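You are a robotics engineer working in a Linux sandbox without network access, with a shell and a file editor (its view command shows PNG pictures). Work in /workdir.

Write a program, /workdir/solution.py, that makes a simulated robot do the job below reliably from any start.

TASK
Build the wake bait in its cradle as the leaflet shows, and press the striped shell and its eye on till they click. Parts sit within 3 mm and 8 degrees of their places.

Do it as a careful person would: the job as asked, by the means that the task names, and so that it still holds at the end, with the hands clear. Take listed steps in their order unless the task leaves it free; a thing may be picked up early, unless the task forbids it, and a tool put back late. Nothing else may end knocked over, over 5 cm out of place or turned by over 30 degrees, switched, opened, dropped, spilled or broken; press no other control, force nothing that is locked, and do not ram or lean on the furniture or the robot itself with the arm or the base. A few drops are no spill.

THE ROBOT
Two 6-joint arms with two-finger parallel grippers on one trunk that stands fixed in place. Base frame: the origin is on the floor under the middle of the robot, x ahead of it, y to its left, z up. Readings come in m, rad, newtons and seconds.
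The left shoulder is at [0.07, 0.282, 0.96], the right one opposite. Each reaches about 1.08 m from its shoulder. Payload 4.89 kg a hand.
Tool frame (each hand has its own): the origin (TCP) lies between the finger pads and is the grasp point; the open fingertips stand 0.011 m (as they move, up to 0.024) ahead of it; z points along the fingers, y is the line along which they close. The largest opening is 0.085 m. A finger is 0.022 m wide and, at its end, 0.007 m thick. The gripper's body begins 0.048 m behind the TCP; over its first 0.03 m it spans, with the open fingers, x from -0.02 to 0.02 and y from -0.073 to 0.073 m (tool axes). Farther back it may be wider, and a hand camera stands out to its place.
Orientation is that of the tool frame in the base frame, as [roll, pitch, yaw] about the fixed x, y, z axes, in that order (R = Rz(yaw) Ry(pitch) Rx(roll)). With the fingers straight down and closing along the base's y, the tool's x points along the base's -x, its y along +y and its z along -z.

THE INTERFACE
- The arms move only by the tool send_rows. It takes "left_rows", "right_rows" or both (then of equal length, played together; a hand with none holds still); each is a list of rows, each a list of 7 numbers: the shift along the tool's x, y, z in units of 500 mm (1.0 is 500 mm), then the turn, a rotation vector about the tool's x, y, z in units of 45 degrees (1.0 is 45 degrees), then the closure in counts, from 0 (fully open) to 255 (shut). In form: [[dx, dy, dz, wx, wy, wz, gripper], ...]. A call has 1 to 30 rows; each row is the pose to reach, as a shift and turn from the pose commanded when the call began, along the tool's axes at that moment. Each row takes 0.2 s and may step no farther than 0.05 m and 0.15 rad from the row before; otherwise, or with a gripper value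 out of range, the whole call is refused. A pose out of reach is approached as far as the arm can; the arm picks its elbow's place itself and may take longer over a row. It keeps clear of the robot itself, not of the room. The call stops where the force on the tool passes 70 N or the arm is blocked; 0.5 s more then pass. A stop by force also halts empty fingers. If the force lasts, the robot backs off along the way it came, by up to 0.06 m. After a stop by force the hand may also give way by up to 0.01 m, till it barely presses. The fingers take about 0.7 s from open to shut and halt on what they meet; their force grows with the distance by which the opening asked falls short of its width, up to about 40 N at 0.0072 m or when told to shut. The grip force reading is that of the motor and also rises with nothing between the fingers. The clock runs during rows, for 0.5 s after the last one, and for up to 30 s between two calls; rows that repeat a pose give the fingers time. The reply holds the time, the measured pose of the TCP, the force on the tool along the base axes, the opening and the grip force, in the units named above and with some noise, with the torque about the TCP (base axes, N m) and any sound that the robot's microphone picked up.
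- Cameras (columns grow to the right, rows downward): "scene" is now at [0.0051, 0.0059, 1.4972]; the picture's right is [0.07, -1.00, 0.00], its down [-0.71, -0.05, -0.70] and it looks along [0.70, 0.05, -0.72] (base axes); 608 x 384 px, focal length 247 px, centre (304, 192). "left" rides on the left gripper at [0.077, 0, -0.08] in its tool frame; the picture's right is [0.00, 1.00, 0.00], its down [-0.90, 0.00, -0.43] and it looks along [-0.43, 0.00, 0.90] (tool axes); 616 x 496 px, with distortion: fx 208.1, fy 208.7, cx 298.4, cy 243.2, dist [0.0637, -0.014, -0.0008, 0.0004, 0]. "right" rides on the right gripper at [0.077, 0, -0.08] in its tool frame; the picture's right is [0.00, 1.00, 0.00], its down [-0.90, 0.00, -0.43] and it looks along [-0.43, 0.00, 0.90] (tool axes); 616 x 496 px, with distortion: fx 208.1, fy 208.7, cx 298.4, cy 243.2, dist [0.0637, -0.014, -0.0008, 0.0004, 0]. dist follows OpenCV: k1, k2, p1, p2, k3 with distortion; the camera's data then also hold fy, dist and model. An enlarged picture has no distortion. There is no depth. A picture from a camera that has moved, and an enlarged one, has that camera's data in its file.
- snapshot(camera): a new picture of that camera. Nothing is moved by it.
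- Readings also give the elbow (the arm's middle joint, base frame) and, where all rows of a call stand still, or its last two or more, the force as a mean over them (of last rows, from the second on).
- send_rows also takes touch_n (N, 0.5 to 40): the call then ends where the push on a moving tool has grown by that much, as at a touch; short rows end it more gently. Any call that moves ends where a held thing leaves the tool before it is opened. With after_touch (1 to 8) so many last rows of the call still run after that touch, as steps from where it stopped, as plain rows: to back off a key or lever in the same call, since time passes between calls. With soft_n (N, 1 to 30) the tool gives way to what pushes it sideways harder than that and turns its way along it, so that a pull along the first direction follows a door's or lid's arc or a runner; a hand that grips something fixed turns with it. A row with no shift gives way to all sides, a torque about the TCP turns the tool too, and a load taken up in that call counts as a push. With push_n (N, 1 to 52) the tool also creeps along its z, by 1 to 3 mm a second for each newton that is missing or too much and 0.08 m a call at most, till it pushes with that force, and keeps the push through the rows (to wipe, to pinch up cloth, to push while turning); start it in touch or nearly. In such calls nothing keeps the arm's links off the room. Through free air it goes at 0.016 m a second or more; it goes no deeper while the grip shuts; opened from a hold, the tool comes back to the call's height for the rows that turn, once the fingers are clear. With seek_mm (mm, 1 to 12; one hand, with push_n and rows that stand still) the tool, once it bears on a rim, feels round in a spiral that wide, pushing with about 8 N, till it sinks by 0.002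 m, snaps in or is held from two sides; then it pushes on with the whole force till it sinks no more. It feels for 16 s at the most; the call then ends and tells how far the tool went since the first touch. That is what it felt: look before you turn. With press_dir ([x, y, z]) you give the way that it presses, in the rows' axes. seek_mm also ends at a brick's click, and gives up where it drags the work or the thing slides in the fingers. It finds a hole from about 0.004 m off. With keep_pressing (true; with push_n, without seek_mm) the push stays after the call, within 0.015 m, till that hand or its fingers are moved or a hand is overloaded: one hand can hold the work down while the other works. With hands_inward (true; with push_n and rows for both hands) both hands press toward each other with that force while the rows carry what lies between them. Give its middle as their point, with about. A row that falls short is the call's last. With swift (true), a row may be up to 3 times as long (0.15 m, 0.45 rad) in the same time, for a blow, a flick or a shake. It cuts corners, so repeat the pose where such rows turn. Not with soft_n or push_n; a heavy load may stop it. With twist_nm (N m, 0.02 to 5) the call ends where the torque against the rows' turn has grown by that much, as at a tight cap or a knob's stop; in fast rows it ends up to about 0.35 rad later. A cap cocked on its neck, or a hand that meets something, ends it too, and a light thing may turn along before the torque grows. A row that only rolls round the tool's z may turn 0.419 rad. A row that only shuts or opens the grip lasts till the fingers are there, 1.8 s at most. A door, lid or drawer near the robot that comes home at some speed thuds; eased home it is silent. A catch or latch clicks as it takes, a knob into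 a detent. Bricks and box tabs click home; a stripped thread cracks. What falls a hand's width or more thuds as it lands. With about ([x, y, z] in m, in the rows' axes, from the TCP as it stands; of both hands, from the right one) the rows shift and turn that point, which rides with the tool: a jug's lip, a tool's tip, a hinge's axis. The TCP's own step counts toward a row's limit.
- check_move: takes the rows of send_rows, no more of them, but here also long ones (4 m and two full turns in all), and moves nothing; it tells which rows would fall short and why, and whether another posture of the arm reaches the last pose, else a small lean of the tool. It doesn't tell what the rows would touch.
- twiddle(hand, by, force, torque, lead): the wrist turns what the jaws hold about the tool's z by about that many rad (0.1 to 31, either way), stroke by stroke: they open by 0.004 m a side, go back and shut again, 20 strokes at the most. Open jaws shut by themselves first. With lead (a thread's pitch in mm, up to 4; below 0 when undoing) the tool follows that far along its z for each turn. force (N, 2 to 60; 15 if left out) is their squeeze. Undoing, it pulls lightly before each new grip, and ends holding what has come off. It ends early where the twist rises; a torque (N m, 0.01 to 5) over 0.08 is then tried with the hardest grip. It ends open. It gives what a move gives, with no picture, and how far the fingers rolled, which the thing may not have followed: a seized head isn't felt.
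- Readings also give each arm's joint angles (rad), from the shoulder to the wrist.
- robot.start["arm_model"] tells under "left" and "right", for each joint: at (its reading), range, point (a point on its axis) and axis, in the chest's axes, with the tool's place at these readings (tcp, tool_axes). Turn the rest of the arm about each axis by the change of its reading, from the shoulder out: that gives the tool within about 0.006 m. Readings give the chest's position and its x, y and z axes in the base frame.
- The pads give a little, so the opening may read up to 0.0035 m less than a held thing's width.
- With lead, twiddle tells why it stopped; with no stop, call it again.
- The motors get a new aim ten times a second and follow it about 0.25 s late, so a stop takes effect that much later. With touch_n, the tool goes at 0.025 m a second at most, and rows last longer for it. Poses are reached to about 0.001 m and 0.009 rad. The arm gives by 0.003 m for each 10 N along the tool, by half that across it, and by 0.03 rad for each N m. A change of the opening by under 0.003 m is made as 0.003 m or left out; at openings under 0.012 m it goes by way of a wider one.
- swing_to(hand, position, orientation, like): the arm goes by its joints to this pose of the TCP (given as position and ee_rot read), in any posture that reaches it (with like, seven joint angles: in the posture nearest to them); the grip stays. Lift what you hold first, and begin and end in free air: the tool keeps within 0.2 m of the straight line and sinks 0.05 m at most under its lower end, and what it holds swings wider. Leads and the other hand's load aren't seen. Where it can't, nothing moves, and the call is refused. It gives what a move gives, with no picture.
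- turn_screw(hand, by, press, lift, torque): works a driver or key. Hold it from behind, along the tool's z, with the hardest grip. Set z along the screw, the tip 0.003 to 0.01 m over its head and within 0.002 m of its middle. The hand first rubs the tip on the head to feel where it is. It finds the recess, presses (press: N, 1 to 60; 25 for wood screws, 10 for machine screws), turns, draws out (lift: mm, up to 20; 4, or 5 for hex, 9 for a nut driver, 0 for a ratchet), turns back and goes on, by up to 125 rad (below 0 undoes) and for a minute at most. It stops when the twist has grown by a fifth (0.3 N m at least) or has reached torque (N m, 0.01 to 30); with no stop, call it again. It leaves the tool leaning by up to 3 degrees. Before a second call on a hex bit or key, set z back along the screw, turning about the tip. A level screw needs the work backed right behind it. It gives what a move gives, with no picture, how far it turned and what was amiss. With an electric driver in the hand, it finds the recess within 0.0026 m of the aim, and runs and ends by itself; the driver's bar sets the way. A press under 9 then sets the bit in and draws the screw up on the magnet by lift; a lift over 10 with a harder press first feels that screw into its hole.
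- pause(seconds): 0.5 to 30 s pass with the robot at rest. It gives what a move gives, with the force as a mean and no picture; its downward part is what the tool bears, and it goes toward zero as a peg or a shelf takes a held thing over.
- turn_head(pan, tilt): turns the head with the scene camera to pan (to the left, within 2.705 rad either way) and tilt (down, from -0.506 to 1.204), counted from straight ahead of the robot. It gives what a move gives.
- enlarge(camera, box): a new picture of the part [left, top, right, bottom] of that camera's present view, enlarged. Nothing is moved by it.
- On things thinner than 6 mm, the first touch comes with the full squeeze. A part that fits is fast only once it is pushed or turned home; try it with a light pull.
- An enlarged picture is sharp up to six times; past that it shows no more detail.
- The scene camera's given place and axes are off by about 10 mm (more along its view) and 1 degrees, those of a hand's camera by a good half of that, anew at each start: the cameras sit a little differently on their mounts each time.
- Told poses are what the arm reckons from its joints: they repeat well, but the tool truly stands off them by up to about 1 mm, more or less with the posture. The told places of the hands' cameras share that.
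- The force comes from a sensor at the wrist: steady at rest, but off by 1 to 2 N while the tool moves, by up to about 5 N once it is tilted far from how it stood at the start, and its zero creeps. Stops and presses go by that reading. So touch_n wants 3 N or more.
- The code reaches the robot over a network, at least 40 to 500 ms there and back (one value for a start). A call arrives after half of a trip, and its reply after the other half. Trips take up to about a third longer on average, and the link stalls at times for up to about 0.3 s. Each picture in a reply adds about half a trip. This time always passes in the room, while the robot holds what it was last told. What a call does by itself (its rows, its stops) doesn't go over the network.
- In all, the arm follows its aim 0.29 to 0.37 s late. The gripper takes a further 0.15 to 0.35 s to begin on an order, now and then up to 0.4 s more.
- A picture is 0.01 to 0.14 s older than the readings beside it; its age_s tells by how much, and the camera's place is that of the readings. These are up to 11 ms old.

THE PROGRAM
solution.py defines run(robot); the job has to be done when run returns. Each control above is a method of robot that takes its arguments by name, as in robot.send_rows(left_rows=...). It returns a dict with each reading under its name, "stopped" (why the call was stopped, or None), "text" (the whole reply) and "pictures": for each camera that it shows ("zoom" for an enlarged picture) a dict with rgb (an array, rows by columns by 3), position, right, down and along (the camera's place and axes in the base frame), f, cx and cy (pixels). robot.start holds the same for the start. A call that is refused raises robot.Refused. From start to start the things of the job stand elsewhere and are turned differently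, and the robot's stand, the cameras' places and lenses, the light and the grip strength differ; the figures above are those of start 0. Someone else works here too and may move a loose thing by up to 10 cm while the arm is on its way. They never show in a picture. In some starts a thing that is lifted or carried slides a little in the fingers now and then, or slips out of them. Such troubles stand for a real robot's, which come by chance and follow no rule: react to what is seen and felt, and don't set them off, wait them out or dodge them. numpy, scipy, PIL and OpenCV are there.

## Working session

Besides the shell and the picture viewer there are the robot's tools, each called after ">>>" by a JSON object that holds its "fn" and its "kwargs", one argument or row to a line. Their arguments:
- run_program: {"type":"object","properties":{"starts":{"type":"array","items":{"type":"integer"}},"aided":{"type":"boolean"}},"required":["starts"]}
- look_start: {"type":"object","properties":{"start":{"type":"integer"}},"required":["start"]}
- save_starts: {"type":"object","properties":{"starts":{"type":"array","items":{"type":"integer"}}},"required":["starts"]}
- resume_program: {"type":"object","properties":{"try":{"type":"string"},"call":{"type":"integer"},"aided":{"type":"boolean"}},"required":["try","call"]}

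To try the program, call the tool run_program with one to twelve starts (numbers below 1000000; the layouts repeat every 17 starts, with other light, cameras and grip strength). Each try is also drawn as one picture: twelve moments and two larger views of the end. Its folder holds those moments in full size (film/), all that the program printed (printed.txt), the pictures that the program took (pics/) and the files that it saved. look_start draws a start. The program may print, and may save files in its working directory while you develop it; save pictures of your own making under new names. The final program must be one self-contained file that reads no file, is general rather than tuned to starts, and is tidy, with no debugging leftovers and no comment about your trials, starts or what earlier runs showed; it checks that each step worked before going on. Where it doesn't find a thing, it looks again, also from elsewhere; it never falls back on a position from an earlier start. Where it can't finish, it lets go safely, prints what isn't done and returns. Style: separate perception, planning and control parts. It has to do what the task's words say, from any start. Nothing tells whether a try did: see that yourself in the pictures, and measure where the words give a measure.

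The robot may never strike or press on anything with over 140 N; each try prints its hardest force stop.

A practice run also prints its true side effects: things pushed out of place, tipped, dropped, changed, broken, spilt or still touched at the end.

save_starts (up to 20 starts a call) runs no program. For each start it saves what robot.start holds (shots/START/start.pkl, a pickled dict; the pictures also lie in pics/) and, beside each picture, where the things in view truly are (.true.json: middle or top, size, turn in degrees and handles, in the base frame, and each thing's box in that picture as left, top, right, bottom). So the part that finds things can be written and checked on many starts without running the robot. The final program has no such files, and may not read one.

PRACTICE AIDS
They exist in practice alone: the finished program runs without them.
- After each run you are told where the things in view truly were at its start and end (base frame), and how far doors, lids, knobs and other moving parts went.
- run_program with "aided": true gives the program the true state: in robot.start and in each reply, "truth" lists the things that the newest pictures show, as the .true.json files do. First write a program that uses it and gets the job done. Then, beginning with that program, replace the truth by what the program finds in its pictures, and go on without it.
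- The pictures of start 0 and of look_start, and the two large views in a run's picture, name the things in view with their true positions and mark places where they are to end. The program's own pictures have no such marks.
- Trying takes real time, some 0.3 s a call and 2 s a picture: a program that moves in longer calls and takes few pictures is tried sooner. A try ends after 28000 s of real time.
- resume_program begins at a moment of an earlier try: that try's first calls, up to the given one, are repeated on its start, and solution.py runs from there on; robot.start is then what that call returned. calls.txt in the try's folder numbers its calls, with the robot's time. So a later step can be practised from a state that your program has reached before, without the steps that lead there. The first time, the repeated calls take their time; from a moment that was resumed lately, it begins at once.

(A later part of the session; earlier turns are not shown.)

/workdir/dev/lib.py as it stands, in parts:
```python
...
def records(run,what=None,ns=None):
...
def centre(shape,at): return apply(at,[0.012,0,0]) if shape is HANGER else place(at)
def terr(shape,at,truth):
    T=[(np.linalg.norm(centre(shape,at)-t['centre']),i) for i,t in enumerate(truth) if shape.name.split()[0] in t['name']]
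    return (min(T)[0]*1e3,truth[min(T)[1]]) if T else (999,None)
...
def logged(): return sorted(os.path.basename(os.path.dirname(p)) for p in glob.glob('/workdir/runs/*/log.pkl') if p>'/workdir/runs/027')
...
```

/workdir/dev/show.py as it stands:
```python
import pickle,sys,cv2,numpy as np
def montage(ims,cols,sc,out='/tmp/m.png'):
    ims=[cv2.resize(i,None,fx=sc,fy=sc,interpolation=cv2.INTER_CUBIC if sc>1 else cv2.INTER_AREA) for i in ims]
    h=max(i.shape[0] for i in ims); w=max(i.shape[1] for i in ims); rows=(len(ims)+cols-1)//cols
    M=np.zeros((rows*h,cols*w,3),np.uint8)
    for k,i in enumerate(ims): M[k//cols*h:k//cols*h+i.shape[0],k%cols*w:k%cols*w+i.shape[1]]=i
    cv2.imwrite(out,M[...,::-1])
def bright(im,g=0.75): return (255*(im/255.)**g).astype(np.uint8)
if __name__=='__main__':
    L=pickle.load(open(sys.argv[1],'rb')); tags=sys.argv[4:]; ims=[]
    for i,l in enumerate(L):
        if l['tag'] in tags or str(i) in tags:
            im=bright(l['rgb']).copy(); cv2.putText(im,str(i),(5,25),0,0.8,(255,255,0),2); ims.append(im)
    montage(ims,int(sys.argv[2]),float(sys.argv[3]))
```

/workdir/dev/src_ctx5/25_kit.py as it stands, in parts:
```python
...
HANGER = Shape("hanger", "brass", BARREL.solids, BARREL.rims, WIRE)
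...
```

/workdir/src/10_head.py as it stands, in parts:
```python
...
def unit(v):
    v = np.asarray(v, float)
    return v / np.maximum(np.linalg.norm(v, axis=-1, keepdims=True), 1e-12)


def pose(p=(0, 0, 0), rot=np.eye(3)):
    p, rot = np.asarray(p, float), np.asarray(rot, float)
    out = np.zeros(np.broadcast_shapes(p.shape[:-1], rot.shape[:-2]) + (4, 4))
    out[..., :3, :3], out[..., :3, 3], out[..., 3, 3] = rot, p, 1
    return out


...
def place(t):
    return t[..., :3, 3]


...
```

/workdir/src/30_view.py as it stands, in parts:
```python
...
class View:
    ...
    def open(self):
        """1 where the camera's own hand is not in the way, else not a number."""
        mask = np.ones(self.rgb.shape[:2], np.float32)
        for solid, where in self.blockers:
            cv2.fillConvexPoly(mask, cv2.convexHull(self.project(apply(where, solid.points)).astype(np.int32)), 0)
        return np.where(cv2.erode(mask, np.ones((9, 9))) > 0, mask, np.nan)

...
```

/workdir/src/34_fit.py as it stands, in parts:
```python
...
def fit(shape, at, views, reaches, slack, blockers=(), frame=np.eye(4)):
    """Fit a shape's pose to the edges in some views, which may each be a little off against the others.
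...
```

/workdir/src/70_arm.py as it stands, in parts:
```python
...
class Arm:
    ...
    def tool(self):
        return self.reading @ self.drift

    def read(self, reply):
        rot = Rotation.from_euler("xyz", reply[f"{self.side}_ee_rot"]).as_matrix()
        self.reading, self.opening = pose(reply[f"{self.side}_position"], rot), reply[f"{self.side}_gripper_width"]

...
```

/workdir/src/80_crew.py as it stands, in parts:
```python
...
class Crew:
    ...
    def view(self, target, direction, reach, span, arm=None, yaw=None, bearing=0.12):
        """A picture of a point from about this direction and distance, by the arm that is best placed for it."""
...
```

```bash
cd /workdir; cat src/90_job.py; cat dev/lib.py dev/trace.py dev/record.py dev/build.py dev/ed.py; cat /tmp/s.py; ls runs
```

```text
# ======================================================================================
# The job
# ======================================================================================

class Job:
    """Works through the steps of the leaflet, one action at a time, each chosen by what is known of the bench."""

    ACTIONS_PER_STEP, TRIES_PER_GRIP = 40, 3

    def __init__(self, crew):
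        self.crew, self.bench, self.planner = crew, crew.bench, crew.planner
        self.surveyor = Surveyor(crew)
        self.fitter = Fitter(crew, self.surveyor)
        self.inspected = False

    def build(self):
        self.surveyor.calibrate()
        self.surveyor.find_board()
        actions = collections.Counter()
        while self.bench.pending():
            step = self.bench.pending()[0]
            actions[step] += 1
            if actions[step] > self.ACTIONS_PER_STEP:
                raise Trouble(f"the {step.name} failed too often")
            self.attempt(self.advance, step)

    def attempt(self, action, *arguments):
        """Carry out an action; where it fails, note what has to be looked at again."""
        try:
            action(*arguments)
        except Trouble as trouble:
            print(f"Setback: {trouble}.")
            self.inspected = False
            self.bench.stale |= isinstance(trouble, Surprise)
            if isinstance(trouble, Slip):
                self.fitter.write_off(trouble.arm)

    def advance(self, step):
        bench, holder = self.bench, self.crew.holder()
        unseen = [part for part in bench.loose if not part.support]
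        placed = [part for part in bench.loose if part.shape is step.shape and bench.seated(step, part.pose)]
        if holder:
            self.carry_on(holder, step)
        elif bench.stale:
            self.surveyor.take_stock()
        elif unseen:
            self.surveyor.find_again(unseen[0])
        elif step in bench.built:
            self.fitter.press(step)
        elif placed:
            bench.build(step, placed[0])
        elif step is UPPER_SHELL and not self.inspected and not any(map(bench.over_cradle, bench.loose)):
            self.surveyor.inspect()
            self.inspected = True
        else:
            self.fetch(step)

    def fetch(self, step):
        """Pick up the handiest part for a step, one that lies on the cradle first, or draw one nearer."""
        parts = [part for part in self.bench.loose if part.shape is step.shape]
        if not parts:
            raise Surprise(f"there is no {step.shape.name} to be seen")
        options = []
        for part in [part for part in parts if self.bench.over_cradle(part)] or parts:
            options.append((*self.planner.from_bench(part, step), part))
            if options[-1][0] < 1.5:
                break
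        cost, route, part = cheaper(*options)
        raking = self.planner.rake(part)[1] if cost > (3 if part.shape in SHELLS else 12) else None
        if raking:
            hand, stance, pull = raking
            self.fitter.rake(self.crew.arms[hand], part, stance, pull)
        elif route:
            self.fitter.pick(self.crew.arms[route.hand], part, route.pick)
        else:
            raise Surprise(f"no hand gets at the {part.shape.name}")

    def carry_on(self, arm, step):
        """Put in the part that a hand holds, pass it on, or set it aside."""
        route = None
        if not self.bench.stale and arm.load.tries < self.TRIES_PER_GRIP:
            route = self.planner.from_hand(self.crew.arms.index(arm), arm.tool, arm.load, step)
        if route and route.put:
            self.fitter.insert(arm, step, route.put)
        elif route and route.handover:
            self.fitter.hand_over(arm, route)
        else:
            self.fitter.set_down(arm)

    def finish(self):
        """Set down what is still held, take the hands away, and tell what is not done."""
        for arm in self.crew.arms:
            if arm.load:
                self.attempt(self.fitter.set_down, arm)
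        for arm in self.crew.arms:
            self.attempt(self.crew.park, arm)
        left = ", ".join(step.name for step in self.bench.pending())
        print(f"Not done: {left}." if left else "The wake bait is built; the striped shell and the eye have clicked.")


def run(robot):
    arms, job = [Arm(robot, side) for side in ("left", "right")], None
    try:
        for arm in arms:
            arm.follow(arm.kin.between(arm.tool, arm.home, 0.035, 0.1))
        job = Job(Crew(arms, Bench(sight_cradle(robot))))
        job.build()
    except Trouble as trouble:
        print(f"Stopped: {trouble}." + ("" if job else " Nothing is built."))
    finally:
        if job:
            job.finish()
"""offline library: current src + loaders of run logs"""
import sys,os,glob,pickle,time
exec(''.join(open(f).read() for f in sorted(glob.glob('/workdir/src/*.py'))))
sys.path.insert(0,'/workdir/dev')
from show import montage,bright
np.set_printoptions(precision=2,suppress=True,linewidth=190)
def desc(T): return f"{(place(T)*1e3).round(1)} rpy {Rotation.from_matrix(T[:3,:3]).as_euler('xyz',degrees=True).round(1)}"
def stream(path):
    with open(path,'rb') as f:
        while True:
            try: yield pickle.load(f)
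            except (EOFError,pickle.UnpicklingError): return
@functools.lru_cache(maxsize=2)
def tape(run): return list(stream(f'/workdir/runs/{run}/tape.pkl'))
class Lens: correction=np.eye(4)
def mkview(run,l):
    r=tape(run)[l['n']][2]; p=r['pictures']['zoom']; c=l['camera']; L=Lens(); L.board_colour=l['colour']
    v=View(dict(p,rgb=cv2.imdecode(p['rgb'],cv2.IMREAD_COLOR),position=c[:3,3],right=c[:3,0],down=c[:3,1],along=c[:3,2]),L,hand_solids(l['tool'],l['opening']))
    v.tool=l['tool']; v.truth=r.get('truth',[]); v.n=l['n']; return v
BYNAME={s.name:s for s in PINCHES}; STEP={s.name:s for s in STEPS}
def mkbench(d):
    b=Bench(d['cradle']); b.lay_out(d['board']); b.lure=d['lure']; b.fixed=b.flat.copy() if d['fixed'] is None else d['fixed']
    b.built=[STEP[n] for n in d['built']]; b.clicked=[STEP[n] for n in d['clicked']]; b.loose=[Fit(BYNAME[n],P,s) for n,P,s in d['loose']]; return b
def records(run,what=None,ns=None):
    for r in stream(f'/workdir/runs/{run}/log.pkl'):
        if (what is None or r['what'] in what) and (ns is None or r['n'] in ns):
            r['views']=[mkview(run,l) for l in r['views']]; r['run']=run; r['truth']=T=[]
            for v in r['views']:
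                for t in v.truth:
                    if all(t['name']!=o['name'] or np.linalg.norm(np.subtract(t['centre'],o['centre']))>0.004 for o in T): T.append(t)
            for k in('shape','kind'):
                if k in r: r[k]=globals()[r[k]]
            yield r
def centre(shape,at): return apply(at,[0.012,0,0]) if shape is HANGER else place(at)
def terr(shape,at,truth):
    T=[(np.linalg.norm(centre(shape,at)-t['centre']),i) for i,t in enumerate(truth) if shape.name.split()[0] in t['name']]
    return (min(T)[0]*1e3,truth[min(T)[1]]) if T else (999,None)
def overlay(view,items,sc=1,step=1e-3,blockers=()):
    im=cv2.resize(bright(view.rgb),None,fx=sc,fy=sc,interpolation=cv2.INTER_CUBIC)
    for shape,at in items:
        m=marks(shape,at,view,step,blockers)
        for u,k in zip(view.project(apply(at,m.points)),m.kind): cv2.circle(im,tuple(((u+.5)*sc*16-8).astype(int)),12,[(0,255,255),(255,0,255),(0,255,0)][k],-1,cv2.LINE_AA,4)
    return im
def logged(): return sorted(os.path.basename(os.path.dirname(p)) for p in glob.glob('/workdir/runs/*/log.pkl') if p>'/workdir/runs/027')
OLD=[0,2,3,5,6,7,8,10,11,13,16]
def old(s):
    import json
    d=pickle.load(open(f'/workdir/runs/{"024" if s!=8 else "023"}_start{s}/out.pkl','rb')); R=pickle.load(open('/workdir/dev/recal.pkl','rb'))[s]; L=[]
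    for (c,b),c2 in zip(d['lens'],R[1]): l=Lens(); l.correction=c2; l.board_colour=b; L.append(l)
    def mk(l):
        c=l['told']; v=View(dict(l,position=c[:3,3],right=c[:3,0],down=c[:3,1],along=c[:3,2]),L[l['lens']],hand_solids(l['tool'],FULL_OPENING)); v.tool=l['tool']; return v
    V=[mk(l) for l in d['survey']]
    c,bo,fx,LL=pickle.load(open(f'/workdir/dev/bench{s}.pkl','rb'))
    pts=apply(bo,corners(np.linspace(-.16,.16,17),np.linspace(-.27,.27,28),(0,)))
    for l in L: l.board_colour=median_colour([v for v in V if v.lens is l],pts)
    th={}
    for cam in ('scene','right','left'):
        for t in json.load(open(f'/workdir/shots/{s}/pics/000_{cam}.true.json'))['things']: th[(t['name'],tuple(t['centre']))]=t
    T=list(th.values()); bench=dict(cradle=c,board=bo,lure=c@shift(z=SHELL_DEPTH),fixed=fx,built=[],clicked=[],loose=[(n,P,1) for n,P in LL if 'shell' in n])
    out=[dict(what='sweep',run=f'old{s}',n=0,views=V,truth=T,bench=dict(bench,loose=[]),after=bench)]
    for i,(t,ls) in enumerate(d['close']):
        sh=[x for x in PINCHES if x.name in t['name']][0]; spot=np.array(t['centre'])
        if sh is HANGER:
            P=[P for n,P in LL if n=='hanger' and np.linalg.norm(centre(HANGER,P)-spot)<0.008]
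            spot=place(P[0]) if P else spot
        out.append(dict(what='close',run=f'old{s}',n=i,views=[mk(l) for l in ls],truth=T,bench=bench,kind=sh,spot=spot))
    return out
def everything(what):
    for s in OLD: yield from (r for r in old(s) if r['what'] in what)
    for run in logged(): yield from records(run,what)
import pickle,copy,os,time,traceback,sys,resource
np.set_printoptions(precision=2,suppress=True,linewidth=190)
def desc(T): return f"{(place(T)*1e3).round(1)} rpy {Rotation.from_matrix(T[:3,:3]).as_euler('xyz',degrees=True).round(1)}"
def _pack(r):
    r=dict(r)
    if 'pictures' in r: r['pictures']={k:dict(p,rgb=cv2.imencode('.png',p['rgb'],[cv2.IMWRITE_PNG_COMPRESSION,1])[1]) for k,p in r['pictures'].items()}
    return r
def _unpack(r):
    r=dict(r)
    if 'pictures' in r: r['pictures']={k:dict(p,rgb=cv2.imdecode(p['rgb'],cv2.IMREAD_COLOR)) for k,p in r['pictures'].items()}
    return r
class EndOfTape(BaseException): pass
def read_tape(path):
    with open(path,'rb') as f:
        while True:
            try: yield pickle.load(f)
            except EOFError: return
class Tape:
    def __init__(self,robot,path=None,upto=10**9):
        self.robot=robot; self.n=0; self.upto=upto if path else 0; self.Refused=getattr(robot,'Refused',RuntimeError)
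        self.old=read_tape(path) if path else None
        self.start=_unpack(next(self.old)) if path else robot.start
        self.out=open('tape.pkl','wb') if robot else None; self.put(_pack(self.start)); self.last=self.start; self.truth=[]; self.clock=0
    def put(self,x):
        if self.out: pickle.dump(x,self.out); self.out.flush()
    def __getattr__(self,name):
        def call(**kw):
            self.n+=1
            if self.n<=self.upto:
                e=next(self.old,None)
                if e is None: raise EndOfTape('end')
                if e[0]!=name: raise EndOfTape(f'call {self.n}: {name} but tape has {e[0]}')
                self.put(e); r=_unpack(e[2])
            elif self.robot is None: raise EndOfTape('upto')
            else:
                r=getattr(self.robot,name)(**kw); self.put((name,kw,_pack(r)))
            self.last=r; self.clock=r.get('clock',self.clock)
            if name=='enlarge': self.truth=r.get('truth',[])
            if r.get('heard'): note('   heard',r['heard'])
            if r.get('stopped') and 'as was asked' not in r['stopped']: note('   STOPPED',r['stopped'])
            return r
        return call
class G: tape=None; f=None; job=None; hook=None
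def note(*a):
    print(f'[{G.tape.n:4d} {time.process_time():5.0f}]',*a,file=G.f,flush=True)
_fit=fit; KEYS=(SLUG,BALL,HANGER,EYE,LIP)
def fit(shape,at,views,reaches,slack,*a,**k):
    r=_fit(shape,at,views,reaches,slack,*a,**k); who=sys._getframe(1).f_code.co_name
    if who in('approach','refit_base','sits','confirm','hand_over'):
        note('   fit',who,shape.name,'%.2f'%r.support,'moved',desc(inv(at)@r.pose) if who!='approach' else (place(r.pose)-place(at))*1e3,tnear(r) if shape in KEYS else '')
        if G.hook: G.hook(who,shape,at,views,r,a,k)
    return r
_in_hand=in_hand
def in_hand(shape,held,tool,view):
    r=_in_hand(shape,held,tool,view); h=inv(tool)@r.pose
    note('   in hand',shape.name,'%.2f'%r.support,desc(h),'change',(place(h)-place(held))*1e3,np.degrees(rotvec(h@inv(held))).round(1),tnear(r))
    if G.hook: G.hook('in_hand',shape,tool@held,[view],r,(),{})
    return r
_find_large=find_large
def find_large(shape,*a,**k):
    r=_find_large(shape,*a,**k); note('   large',shape.name,'%.2f'%r.support,desc(r.pose)); return r
_identify=identify
def identify(kind,sheets,spot,floor,close=False):
    r=_identify(kind,sheets,spot,floor,close)
    if close:
        note('   close',(spot*1e3).round(),'%s %.2f/%.2f=%.3f %s'%(r.shape.name,r.likeness,r.support,r.likeness*r.support,desc(r.pose)),tnear(r))
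        if G.hook: G.hook('close',r.shape,pose(spot),[s.view for s in sheets],r,(),{})
    return r
def tnear(r):
    c=apply(r.pose,[0.012,0,0]) if r.shape is HANGER else place(r.pose)
    T=[(np.linalg.norm(c-t['centre']),t) for t in G.tape.truth if r.shape.name.split()[0] in t['name']]
    if not T: return ''
    e,t=min(T,key=lambda x:x[0]); return 'TRUE e%.1f t%s'%(e*1e3,t.get('tilt')) if e<0.015 else 'false'
_calibrate=calibrate
def calibrate(s,g):
    r=_calibrate(s,g); note('   calibrated',len(s),desc(r[0]),'%.2f'%(r[1]*1e3)); return r
def lean(T): return 'lean %d/%d yaw %d'%(np.degrees(np.arcsin(T[2,0].clip(-1,1))),np.degrees(np.arcsin(T[2,1].clip(-1,1))),np.degrees(heading(T@DOWN)))
def short(x):
    if isinstance(x,Arm): return x.side
    if isinstance(x,Step): return '<'+x.name+'>'
    if isinstance(x,Fit): return f'{x.shape.name}@{(place(x.pose)*1e3).round()}'
    if isinstance(x,Stance): return f'({lean(x.tool)} w{x.width*1e3:.0f} o{x.opening*1e3:.0f})'
    if isinstance(x,Route): return 'route['+' '.join(['LR'[x.hand]]+[k+short(v) for k,v in(('pick',x.pick),('put',x.put)) if v]+(['HANDOVER'] if x.handover else []))+']'
    if isinstance(x,(float,np.floating)): return '%.2f'%x
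    if isinstance(x,tuple): return '('+' '.join(map(short,x))+')'
    if isinstance(x,np.ndarray) and x.shape==(3,): return str((x*1e3).round())
    return '' if isinstance(x,(np.ndarray,list,Load)) else str(x)[:30]
def spy(cls,name,after=None,before=True):
    f=getattr(cls,name)
    def g(self,*a,**k):
        if before: note(name,*map(short,a))
        try: r=f(self,*a,**k)
        except Trouble as e:
            if before: note('!!',name,type(e).__name__,e)
            raise
        if after: after(self,a,r)
        return r
    setattr(cls,name,g)
def truths(names=None):
    return ' | '.join(f"{t['name'].split()[-1]} {t['centre']} y{t.get('yaw')} t{t.get('tilt')}" for t in G.tape.truth if names is None or any(n in t['name'] for n in names))
for n in('pick','set_down','rake','hand_over','insert','press','write_off'): spy(Fitter,n)
for n in('calibrate','find_board','find_again','inspect'): spy(Surveyor,n)
spy(Surveyor,'take_stock',lambda s,a,r:note('   missing',[(k.name,s.bench.missing(k)) for k in PINCHES if s.bench.missing(k)],'rss',resource.getrusage(0).ru_maxrss//1000))
for n in('from_bench','from_hand','rake'): spy(Planner,n,lambda s,a,r,n=n:note('   plan',n,*map(short,a[:1]),short(r)),False)
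def _low(s,a,r):
    b=G.job.bench; t='   lower touch %s F %s'%(r,G.tape.last.get(s.side+'_ft_force'))
    if s.load: st=b.pending()[0]; t+=' part-seat %s'%(apply(inv(b.lure),place(s.tool@s.load.held))*1e3-apply(inv(b.lure),place(b.seat(st)))*1e3)
    else: t+=' tip z %.1f'%((s.tool[2,3]-tip_reach(0)-b.lure[2,3])*1e3)
    note(t)
spy(Arm,'lower',_low,False)
spy(Arm,'feel',lambda s,a,r:r and sys._getframe(2).f_code.co_name!='lower' and note('   touched',(place(s.tool)-place(a[0]))*1e3),False)
spy(Arm,'push',lambda s,a,r:note('   push',a,G.tape.last.get(s.side+'_ft_force'),'z %.1f'%((s.tool[2,3]-tip_reach(0)-G.job.bench.lure[2,3])*1e3)),False)
spy(Arm,'jaws',lambda s,a,r:a[0]<0.085 and note('   jaws %.1f -> %.1f'%(a[0]*1e3,s.opening*1e3)),False)
spy(Surveyor,'map_bench',lambda s,a,r:note('   hints',' '.join('%s%.2f'%(h.shape.name[0],h.likeness) for h in r)),False)
spy(Job,'__init__',lambda s,a,r:setattr(G,'job',s),False)
spy(Bench,'build',lambda s,a,r:note('BUILT',a[0].name),False)
_run=run
def run(robot,path=None,upto=10**9):
    if robot is not None and os.path.exists('/workdir/dev/resume.txt'):
        path,upto=open('/workdir/dev/resume.txt').read().split(); path=f'/workdir/runs/{path}/tape.pkl'; upto=int(upto)
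    G.f=open('trace.txt','w') if robot is not None else sys.stdout; G.tape=Tape(robot,path,upto)
    try: _run(G.tape)
    except Exception: traceback.print_exc(); traceback.print_exc(file=G.f)
    note('end clock',G.tape.clock); print('calls',G.tape.n,'cpu %.0f'%time.process_time(),'clock',G.tape.clock,'rss',resource.getrusage(0).ru_maxrss//1000)
# records perception inputs for offline work
def _pv(v): return dict(n=v.n,camera=v.camera,colour=v.lens.board_colour.copy(),tool=v.blockers[0][1],opening=v.opening)
def _pb(b,full=False): return dict(cradle=b.cradle,lure=b.lure,board=b.board,fixed=(b.fixed*1e3).astype(np.float16) if 0 else (b.fixed.astype(np.float32) if full else None),built=[s.name for s in b.built],clicked=[s.name for s in b.clicked],loose=[(p.shape.name,p.pose,p.support) for p in b.loose])
_SN={id(v):k for k,v in list(globals().items()) if isinstance(v,Shape)}
def _rec(what,views,**k):
    with open(globals().get('LOGPATH','log.pkl'),'ab') as f: pickle.dump(dict(what=what,n=G.tape.n,views=[_pv(v) for v in views],**k),f)
_look=Arm.look
def _look2(self,*a):
    v=_look(self,*a); v.n=G.tape.n; v.opening=self.opening; return v
Arm.look=_look2
_mb=Surveyor.map_bench
def _mb2(self,views):
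    b=_pb(self.bench); r=_mb(self,views); _rec('sweep',views,bench=b,after=_pb(self.bench,True)); return r
Surveyor.map_bench=_mb2
_id=Surveyor.identify
def _id2(self,kind,views,spot):
    _rec('close',views,bench=_pb(self.bench),kind=_SN[id(kind[0])],spot=spot); return _id(self,kind,views,spot)
Surveyor.identify=_id2
def _hook(who,shape,at,views,r,a,k):
    if who!='close': _rec(who,views,shape=_SN[id(shape)],at=at,pose=r.pose,support=r.support,bench=_pb(G.job.bench))
G.hook=_hook
import sys,glob
src=''.join(open(f).read() for f in sorted(glob.glob('/workdir/src/*.py')))
extra=''.join('\n\n'+open(f).read() for f in sys.argv[1:])
open('/workdir/solution.py','w').write(src.rstrip('\n')+'\n'+extra)
def sub(path, old, new, count=1):
    path='/workdir/'+path if not path.startswith('/') else path
    s=open(path).read(); assert old in s, (path, old); open(path,'w').write(s.replace(old,new,count))
def between(path, start, end, new):
    path='/workdir/'+path
    s=open(path).read(); i=s.index(start); j=s.index(end,i+len(start)) if end else len(s); open(path,'w').write(s[:i]+new+s[j:])
exec(open('/workdir/dev/lib.py').read())
if len(sys.argv)>2: exec(open(sys.argv[2]).read())
part=int(sys.argv[1])
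for k,r in enumerate(everything(['sweep'])):
    if k%2!=part: continue
    b=mkbench(r['after']); V=r['views']; t0=time.time()
    sheets,ground=lay_sheets(V,b.grid,b.board[2,3]) if 'lay_sheets' in globals() else [Sheet(v,b.grid,b.board[2,3]+10*MM) for v in V],b.ground()
    S=spots('grey',sheets,b.grid,ground,b.open_to_search(ground))
    T=[t for t in r['truth'] if ('slug' in t['name'] or 'rattle' in t['name']) and t['centre'][2]<0.775]
    rk=[]
    for t in T:
        d=np.array([np.linalg.norm((s-t['centre'])[:2]) for s in S]); rk.append(int(np.argmax(d<0.009)) if (d<0.009).any() else -1)
    res=[]
    for i in sorted(set(range(min(25,len(S))))|set(x for x in rk if x>=0)):
        f=identify((SLUG,BALL),sheets,S[i],ground[b.grid.index(S[i])]); e,t=terr(f.shape,f.pose,r['truth']); res.append((f.likeness*f.support,f,e,i))
    res.sort(key=lambda x:-x[0])
    print(r['run'],r['n'],len(S),'%.0fs'%(time.time()-t0),'ranks',sorted(rk),'\n    ',' '.join(('%s%.2f*%.2f#%d'%(f.shape.name[0].upper() if e<5 else f.shape.name[0],f.likeness,f.support,i))+('' if e<5 else '(%d,%d)'%tuple(place(f.pose)[:2]*1e3)) for s,f,e,i in res[:11]),flush=True)
002_start0
003_start0
004_start1
005_start1
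006_start0
006_start15
006_start3
006_start5
006_start6
006_start8
007_start1
008_start1
009_start1
010_start1
011_start1
012_start1
013_start1
014_start1
014_start2
015_start1
016_start1
017_start1
018_start1
019_start1
020_start1
021_start8
022_start8
023_start8
024_start0
024_start10
024_start11
024_start13
024_start16
024_start2
024_start3
024_start5
024_start6
024_start7
025_start1
026_start1
027_start0
027_start10
027_start2
027_start3
027_start4
027_start5
```

```bash
cd /workdir; cat > /tmp/ih.py <<'EOF'
exec(open('/workdir/dev/lib.py').read())
def ih(shape, at, tool, view, slack, reaches):
    pad_axis = tool[:3, 1]
    across = unit(np.cross(pad_axis, place(at) - view.origin))
    frame, roll = pose(rot=np.c_[across, pad_axis, np.cross(across, pad_axis)]), 5 if shape is HANGER else 1.5
    return fit(shape, at, [view], reaches, (2, 0.7, slack, roll, 5, roll), frame=frame)
for run in logged():
  for r in records(run,['in_hand']):
    v=r['views'][0]; sh=r['shape']; out=''
    ray=unit(place(r['at'])-v.origin)
    e,t=terr(sh,r['at'],r['truth'])
    for slack,reaches in ((0.3,(2.4,1.2,.6)),(1.2,(2.4,1.2,.6,.3)),(3,(2.4,1.2,.6,.3))):
        f=ih(sh,r['at'],v.tool,v,slack,reaches)
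        out+=' | %.2f d%+.1f'%(f.support,(place(f.pose)-place(r['at']))@ray*1e3)+(' err%+.1f'%((centre(sh,f.pose)-t['centre'])@ray*1e3) if t and e<15 else '')
    print(run,r['n'],sh.name,out,flush=True)
EOF
python3 /tmp/ih.py
```

```text
027_start10 153 pocketed shell  | 0.93 d+0.1 err-7.0 | 0.94 d+0.2 err-6.9 | 0.94 d+0.2 err-6.9
027_start10 155 pocketed shell  | 0.95 d+0.1 err-6.6 | 0.96 d+0.1 err-6.6 | 0.95 d+0.1 err-6.6
027_start10 170 hanger  | 0.91 d+0.1 err-0.2 | 0.98 d+0.2 err+0.0 | 0.98 d+0.4 err+0.1
027_start10 172 hanger  | 0.90 d+0.0 err+0.2 | 0.98 d+0.1 err+0.3 | 0.99 d+0.8 err+0.8
027_start10 190 hanger  | 0.91 d+0.1 err+0.2 | 0.98 d+0.6 err+0.7 | 0.97 d+0.7 err+0.9
027_start10 193 hanger  | 0.94 d+0.0 err+0.1 | 0.98 d+0.2 err+0.2 | 0.96 d+1.1 err+1.1
027_start10 212 hanger  | 0.91 d+0.0 err+0.0 | 0.97 d+0.6 err+0.6 | 0.96 d+0.7 err+0.7
027_start10 214 hanger  | 0.93 d-0.0 err+0.3 | 0.99 d-0.1 err+0.2 | 0.97 d-0.4 err-0.1
027_start10 231 hanger  | 0.92 d+0.1 err-0.2 | 0.98 d+0.5 err+0.2 | 0.98 d+0.6 err+0.4
027_start10 234 hanger  | 0.97 d+0.1 err+0.2 | 0.98 d+0.4 err+0.5 | 0.98 d+0.5 err+0.6
027_start10 250 slug  | 0.93 d+0.0 err-0.7 | 0.99 d+0.3 err-0.4 | 0.96 d+0.6 err-0.1
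027_start10 253 slug  | 0.93 d+0.0 err-0.6 | 0.98 d+0.4 err-0.3 | 0.98 d+0.7 err+0.1
027_start10 269 slug  | 0.95 d+0.0 err-0.7 | 0.96 d+0.3 err-0.3 | 0.96 d+0.5 err-0.2
027_start10 272 slug  | 0.90 d+0.0 err-0.6 | 0.96 d+0.4 err-0.3 | 0.96 d+0.7 err+0.0
027_start10 287 slug  | 0.92 d+0.0 err-0.6 | 0.98 d+0.1 err-0.6 | 0.98 d+0.1 err-0.5
027_start10 290 slug  | 0.92 d+0.0 err-1.1 | 0.96 d+0.0 err-1.1 | 0.96 d+0.0 err-1.0
027_start10 307 ball  | 0.93 d+0.0 err-1.1 | 0.95 d+0.3 err-0.9 | 0.95 d+0.4 err-0.7
027_start10 310 ball  | 0.92 d+0.1 err-0.3 | 0.97 d+1.0 err+0.6 | 1.00 d+1.6 err+1.3
027_start10 327 ball  | 0.98 d+0.0 err-0.9 | 0.99 d+0.1 err-0.9 | 0.99 d+0.1 err-0.8
027_start10 330 ball  | 0.95 d+0.1 err-0.1 | 0.98 d+0.9 err+0.8 | 1.00 d+1.4 err+1.3
027_start10 347 ball  | 0.84 d+0.0 err-1.1 | 0.92 d+0.4 err-0.7 | 0.91 d+0.8 err-0.3
027_start10 350 ball  | 0.81 d+0.0 err-0.9 | 0.85 d+0.2 err-0.7 | 0.88 d+1.6 err+0.7
027_start10 369 lip  | 0.94 d-0.0 err-3.5 | 0.92 d-0.4 err-3.8 | 0.90 d-1.4 err-4.8
027_start10 371 lip  | 0.96 d-0.0 err-3.3 | 0.95 d-0.3 err-3.6 | 0.92 d-1.4 err-4.7
027_start10 398 striped shell  | 0.96 d-0.3 err+8.3 | 0.94 d-1.2 err+7.4 | 0.95 d-1.4 err+7.2
027_start10 400 striped shell  | 0.97 d+0.1 err+7.3 | 0.94 d+0.3 err+7.6 | 0.95 d+0.4 err+7.7
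027_start10 445 eye  | 0.93 d+0.0 err+0.2 | 0.93 d+0.3 err+0.5 | 0.93 d+0.7 err+0.8
027_start10 447 eye  | 0.93 d+0.0 err+1.6 | 0.96 d+0.0 err+1.6 | 0.96 d+0.0 err+1.6
027_start10 459 eye  | 0.94 d+0.0 err-2.5 | 0.98 d+0.8 err-1.7 | 0.96 d+2.3 err-0.2
027_start10 465 eye  | 0.94 d+0.0 err-1.9 | 0.98 d+0.5 err-1.5 | 0.99 d+2.4 err+0.5
027_start10 520 eye  | 0.95 d+0.0 err-1.7 | 0.96 d+0.4 err-1.3 | 0.98 d+2.3 err+0.6
027_start10 580 eye  | 0.96 d+0.0 err-1.8 | 0.99 d+0.3 err-1.6 | 0.99 d+2.4 err+0.5
027_start10 653 eye  | 0.99 d-0.0 err-0.1 | 1.00 d-0.0 err-0.2 | 1.00 d-0.0 err-0.1
027_start10 655 eye  | 0.99 d-0.0 err-0.2 | 1.00 d-0.2 err-0.4 | 1.00 d-0.3 err-0.5
027_start2 152 pocketed shell  | 0.97 d+0.2 err-6.9 | 0.97 d+0.4 err-6.7 | 0.97 d+0.4 err-6.7
027_start2 155 pocketed shell  | 0.98 d+0.0 err-8.3 | 0.98 d+0.1 err-8.3 | 0.98 d+0.1 err-8.3
027_start2 170 hanger  | 0.93 d+0.0 err-0.3 | 0.95 d+0.1 err-0.3 | 0.95 d+0.0 err-0.3
027_start2 173 hanger  | 0.92 d+0.0 err+0.1 | 0.99 d+0.3 err+0.3 | 0.99 d+0.4 err+0.4
027_start2 190 hanger  | 0.90 d+0.0 err+0.1 | 0.97 d+0.1 err+0.2 | 0.97 d+0.2 err+0.3
027_start2 192 hanger  | 0.91 d+0.0 err-0.1 | 0.92 d+0.0 err-0.0 | 0.96 d+0.1 err+0.1
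027_start2 209 hanger  | 0.75 d+0.0 err-3.7 | 0.80 d-0.0 err-3.8 | 0.80 d-0.0 err-3.7
027_start2 212 hanger  | 0.80 d+0.0 err-3.1 | 0.82 d-0.0 err-3.2 | 0.81 d-0.2 err-3.3
027_start2 241 hanger  | 0.91 d+0.0 err+0.3 | 0.97 d+0.1 err+0.4 | 0.98 d+0.6 err+0.8
027_start2 244 hanger  | 0.94 d+0.0 err-0.6 | 0.98 d+0.3 err-0.3 | 0.98 d+0.5 err-0.1
027_start2 261 slug  | 0.94 d+0.0 err-1.4 | 0.95 d+0.3 err-1.2 | 0.95 d+0.5 err-1.0
027_start2 264 slug  | 0.92 d+0.0 err-0.4 | 0.98 d+0.4 err-0.0 | 0.98 d+0.7 err+0.3
027_start2 280 slug  | 0.93 d+0.0 err-0.5 | 0.95 d+0.1 err-0.4 | 0.96 d+0.2 err-0.3
027_start2 283 slug  | 0.94 d+0.0 err-1.5 | 0.98 d+0.2 err-1.3 | 0.97 d+0.3 err-1.2
027_start2 299 slug  | 0.95 d+0.0 err-1.1 | 0.99 d+0.5 err-0.7 | 0.97 d+0.8 err-0.3
027_start2 302 slug  | 0.92 d+0.0 err-0.8 | 0.98 d+0.5 err-0.3 | 0.97 d+0.9 err+0.1
027_start2 319 ball  | 0.95 d-0.0 err+0.0 | 0.99 d-0.1 err-0.1 | 0.99 d-0.1 err-0.1
027_start2 322 ball  | 0.98 d+0.0 err+0.5 | 0.98 d+0.3 err+0.7 | 0.98 d+0.4 err+0.8
027_start2 341 ball  | 0.95 d+0.1 err+0.4 | 0.98 d+0.5 err+0.8 | 0.98 d+0.6 err+0.9
027_start2 343 ball  | 1.00 d+0.1 err-0.2 | 1.00 d+0.6 err+0.3 | 1.00 d+0.9 err+0.6
027_start2 365 ball  | 0.99 d+0.0 err+0.5 | 1.00 d+0.3 err+0.7 | 0.99 d+0.5 err+0.9
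027_start2 368 ball  | 0.90 d+0.0 err+0.5 | 0.96 d+0.5 err+0.9 | 0.96 d+0.9 err+1.4
027_start2 384 lip  | 1.00 d+0.0 err+0.9 | 1.00 d-0.1 err+0.9 | 1.00 d-0.4 err+0.5
027_start2 386 lip  | 1.00 d-0.0 err+0.7 | 1.00 d-0.1 err+0.6 | 1.00 d-0.6 err+0.1
027_start2 425 striped shell  | 0.88 d-0.0 err+6.5 | 0.88 d-0.0 err+6.5 | 0.88 d-0.0 err+6.5
027_start2 428 striped shell  | 0.86 d-0.1 err+7.6 | 0.86 d-0.7 err+7.0 | 0.86 d-0.7 err+7.0
027_start2 457 eye  | 1.00 d+0.1 err+1.0 | 1.00 d+0.5 err+1.4 | 1.00 d+0.7 err+1.6
027_start2 460 eye  | 1.00 d+0.1 err+0.5 | 1.00 d+0.7 err+1.1 | 1.00 d+0.9 err+1.4
027_start4 178 pocketed shell  | 0.98 d+0.2 err-7.2 | 0.99 d+0.4 err-7.1 | 0.99 d+0.4 err-7.1
027_start4 180 pocketed shell  | 0.98 d+0.1 err-7.7 | 0.99 d+0.1 err-7.6 | 0.99 d+0.1 err-7.6
027_start4 196 hanger  | 0.95 d-0.0 err+0.3 | 0.98 d-0.1 err+0.2 | 0.97 d-0.1 err+0.2
027_start4 198 hanger  | 0.94 d-0.0 err+0.2 | 0.96 d-0.2 err-0.0 | 0.98 d-0.3 err-0.1
027_start4 214 hanger  | 0.88 d+0.0 err+1.1 | 0.94 d-0.2 err+0.9 | 0.94 d-0.3 err+0.8
027_start4 216 hanger  | 0.94 d-0.0 err+1.3 | 0.97 d-0.1 err+1.2 | 0.97 d-0.2 err+1.2
027_start4 232 hanger  | 0.87 d+0.1 err+0.2 | 0.96 d+0.4 err+0.5 | 0.94 d+0.6 err+0.7
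027_start4 234 hanger  | 0.90 d+0.0 err-0.6 | 0.97 d+0.2 err-0.5 | 0.97 d+0.3 err-0.4
027_start4 250 hanger  | 0.92 d+0.0 err-0.6 | 0.90 d+0.1 err-0.6 | 0.88 d+0.3 err-0.4
027_start4 252 hanger  | 0.88 d-0.0 err-0.8 | 0.89 d+0.1 err-0.8 | 0.93 d+0.2 err-0.7
027_start4 269 slug  | 0.94 d+0.0 err-0.5 | 0.99 d+0.2 err-0.3 | 0.98 d+0.4 err-0.2
027_start4 330 slug  | 0.93 d-0.0 err+0.2 | 0.98 d-0.2 err+0.0 | 0.98 d-0.3 err-0.1
027_start4 332 slug  | 0.92 d+0.0 err+0.3 | 0.97 d+0.3 err+0.6 | 0.97 d+0.4 err+0.7
027_start4 349 slug  | 0.14 d+0.0 | 0.13 d-0.0 | 0.13 d-0.0
027_start4 408 slug  | 0.94 d-0.0 err-0.5 | 0.98 d-0.2 err-0.7 | 0.98 d-0.4 err-0.8
027_start4 410 slug  | 0.87 d+0.0 err-0.0 | 0.92 d+0.2 err+0.1 | 0.92 d+0.3 err+0.2
027_start4 427 slug  | 0.71 d-0.0 | 0.71 d-0.0 | 0.70 d-0.2
027_start4 429 slug  | 0.54 d-0.0 | 0.48 d-0.0 | 0.48 d-0.1
027_start4 431 slug  | 0.36 d-0.0 | 0.35 d-0.1 | 0.35 d-0.3
027_start4 442 slug  | 0.20 d-0.0 | 0.20 d+0.0 | 0.15 d+0.1
027_start4 685 slug  | 0.51 d+0.0 | 0.50 d+0.2 | 0.59 d+1.0
027_start4 688 slug  | 0.20 d-0.0 | 0.21 d-0.1 | 0.21 d-0.3
027_start4 806 slug  | 0.21 d-0.0 | 0.15 d-0.1 | 0.15 d-0.4
027_start4 808 slug  | 0.14 d-0.0 | 0.15 d-0.1 | 0.15 d-0.3
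```

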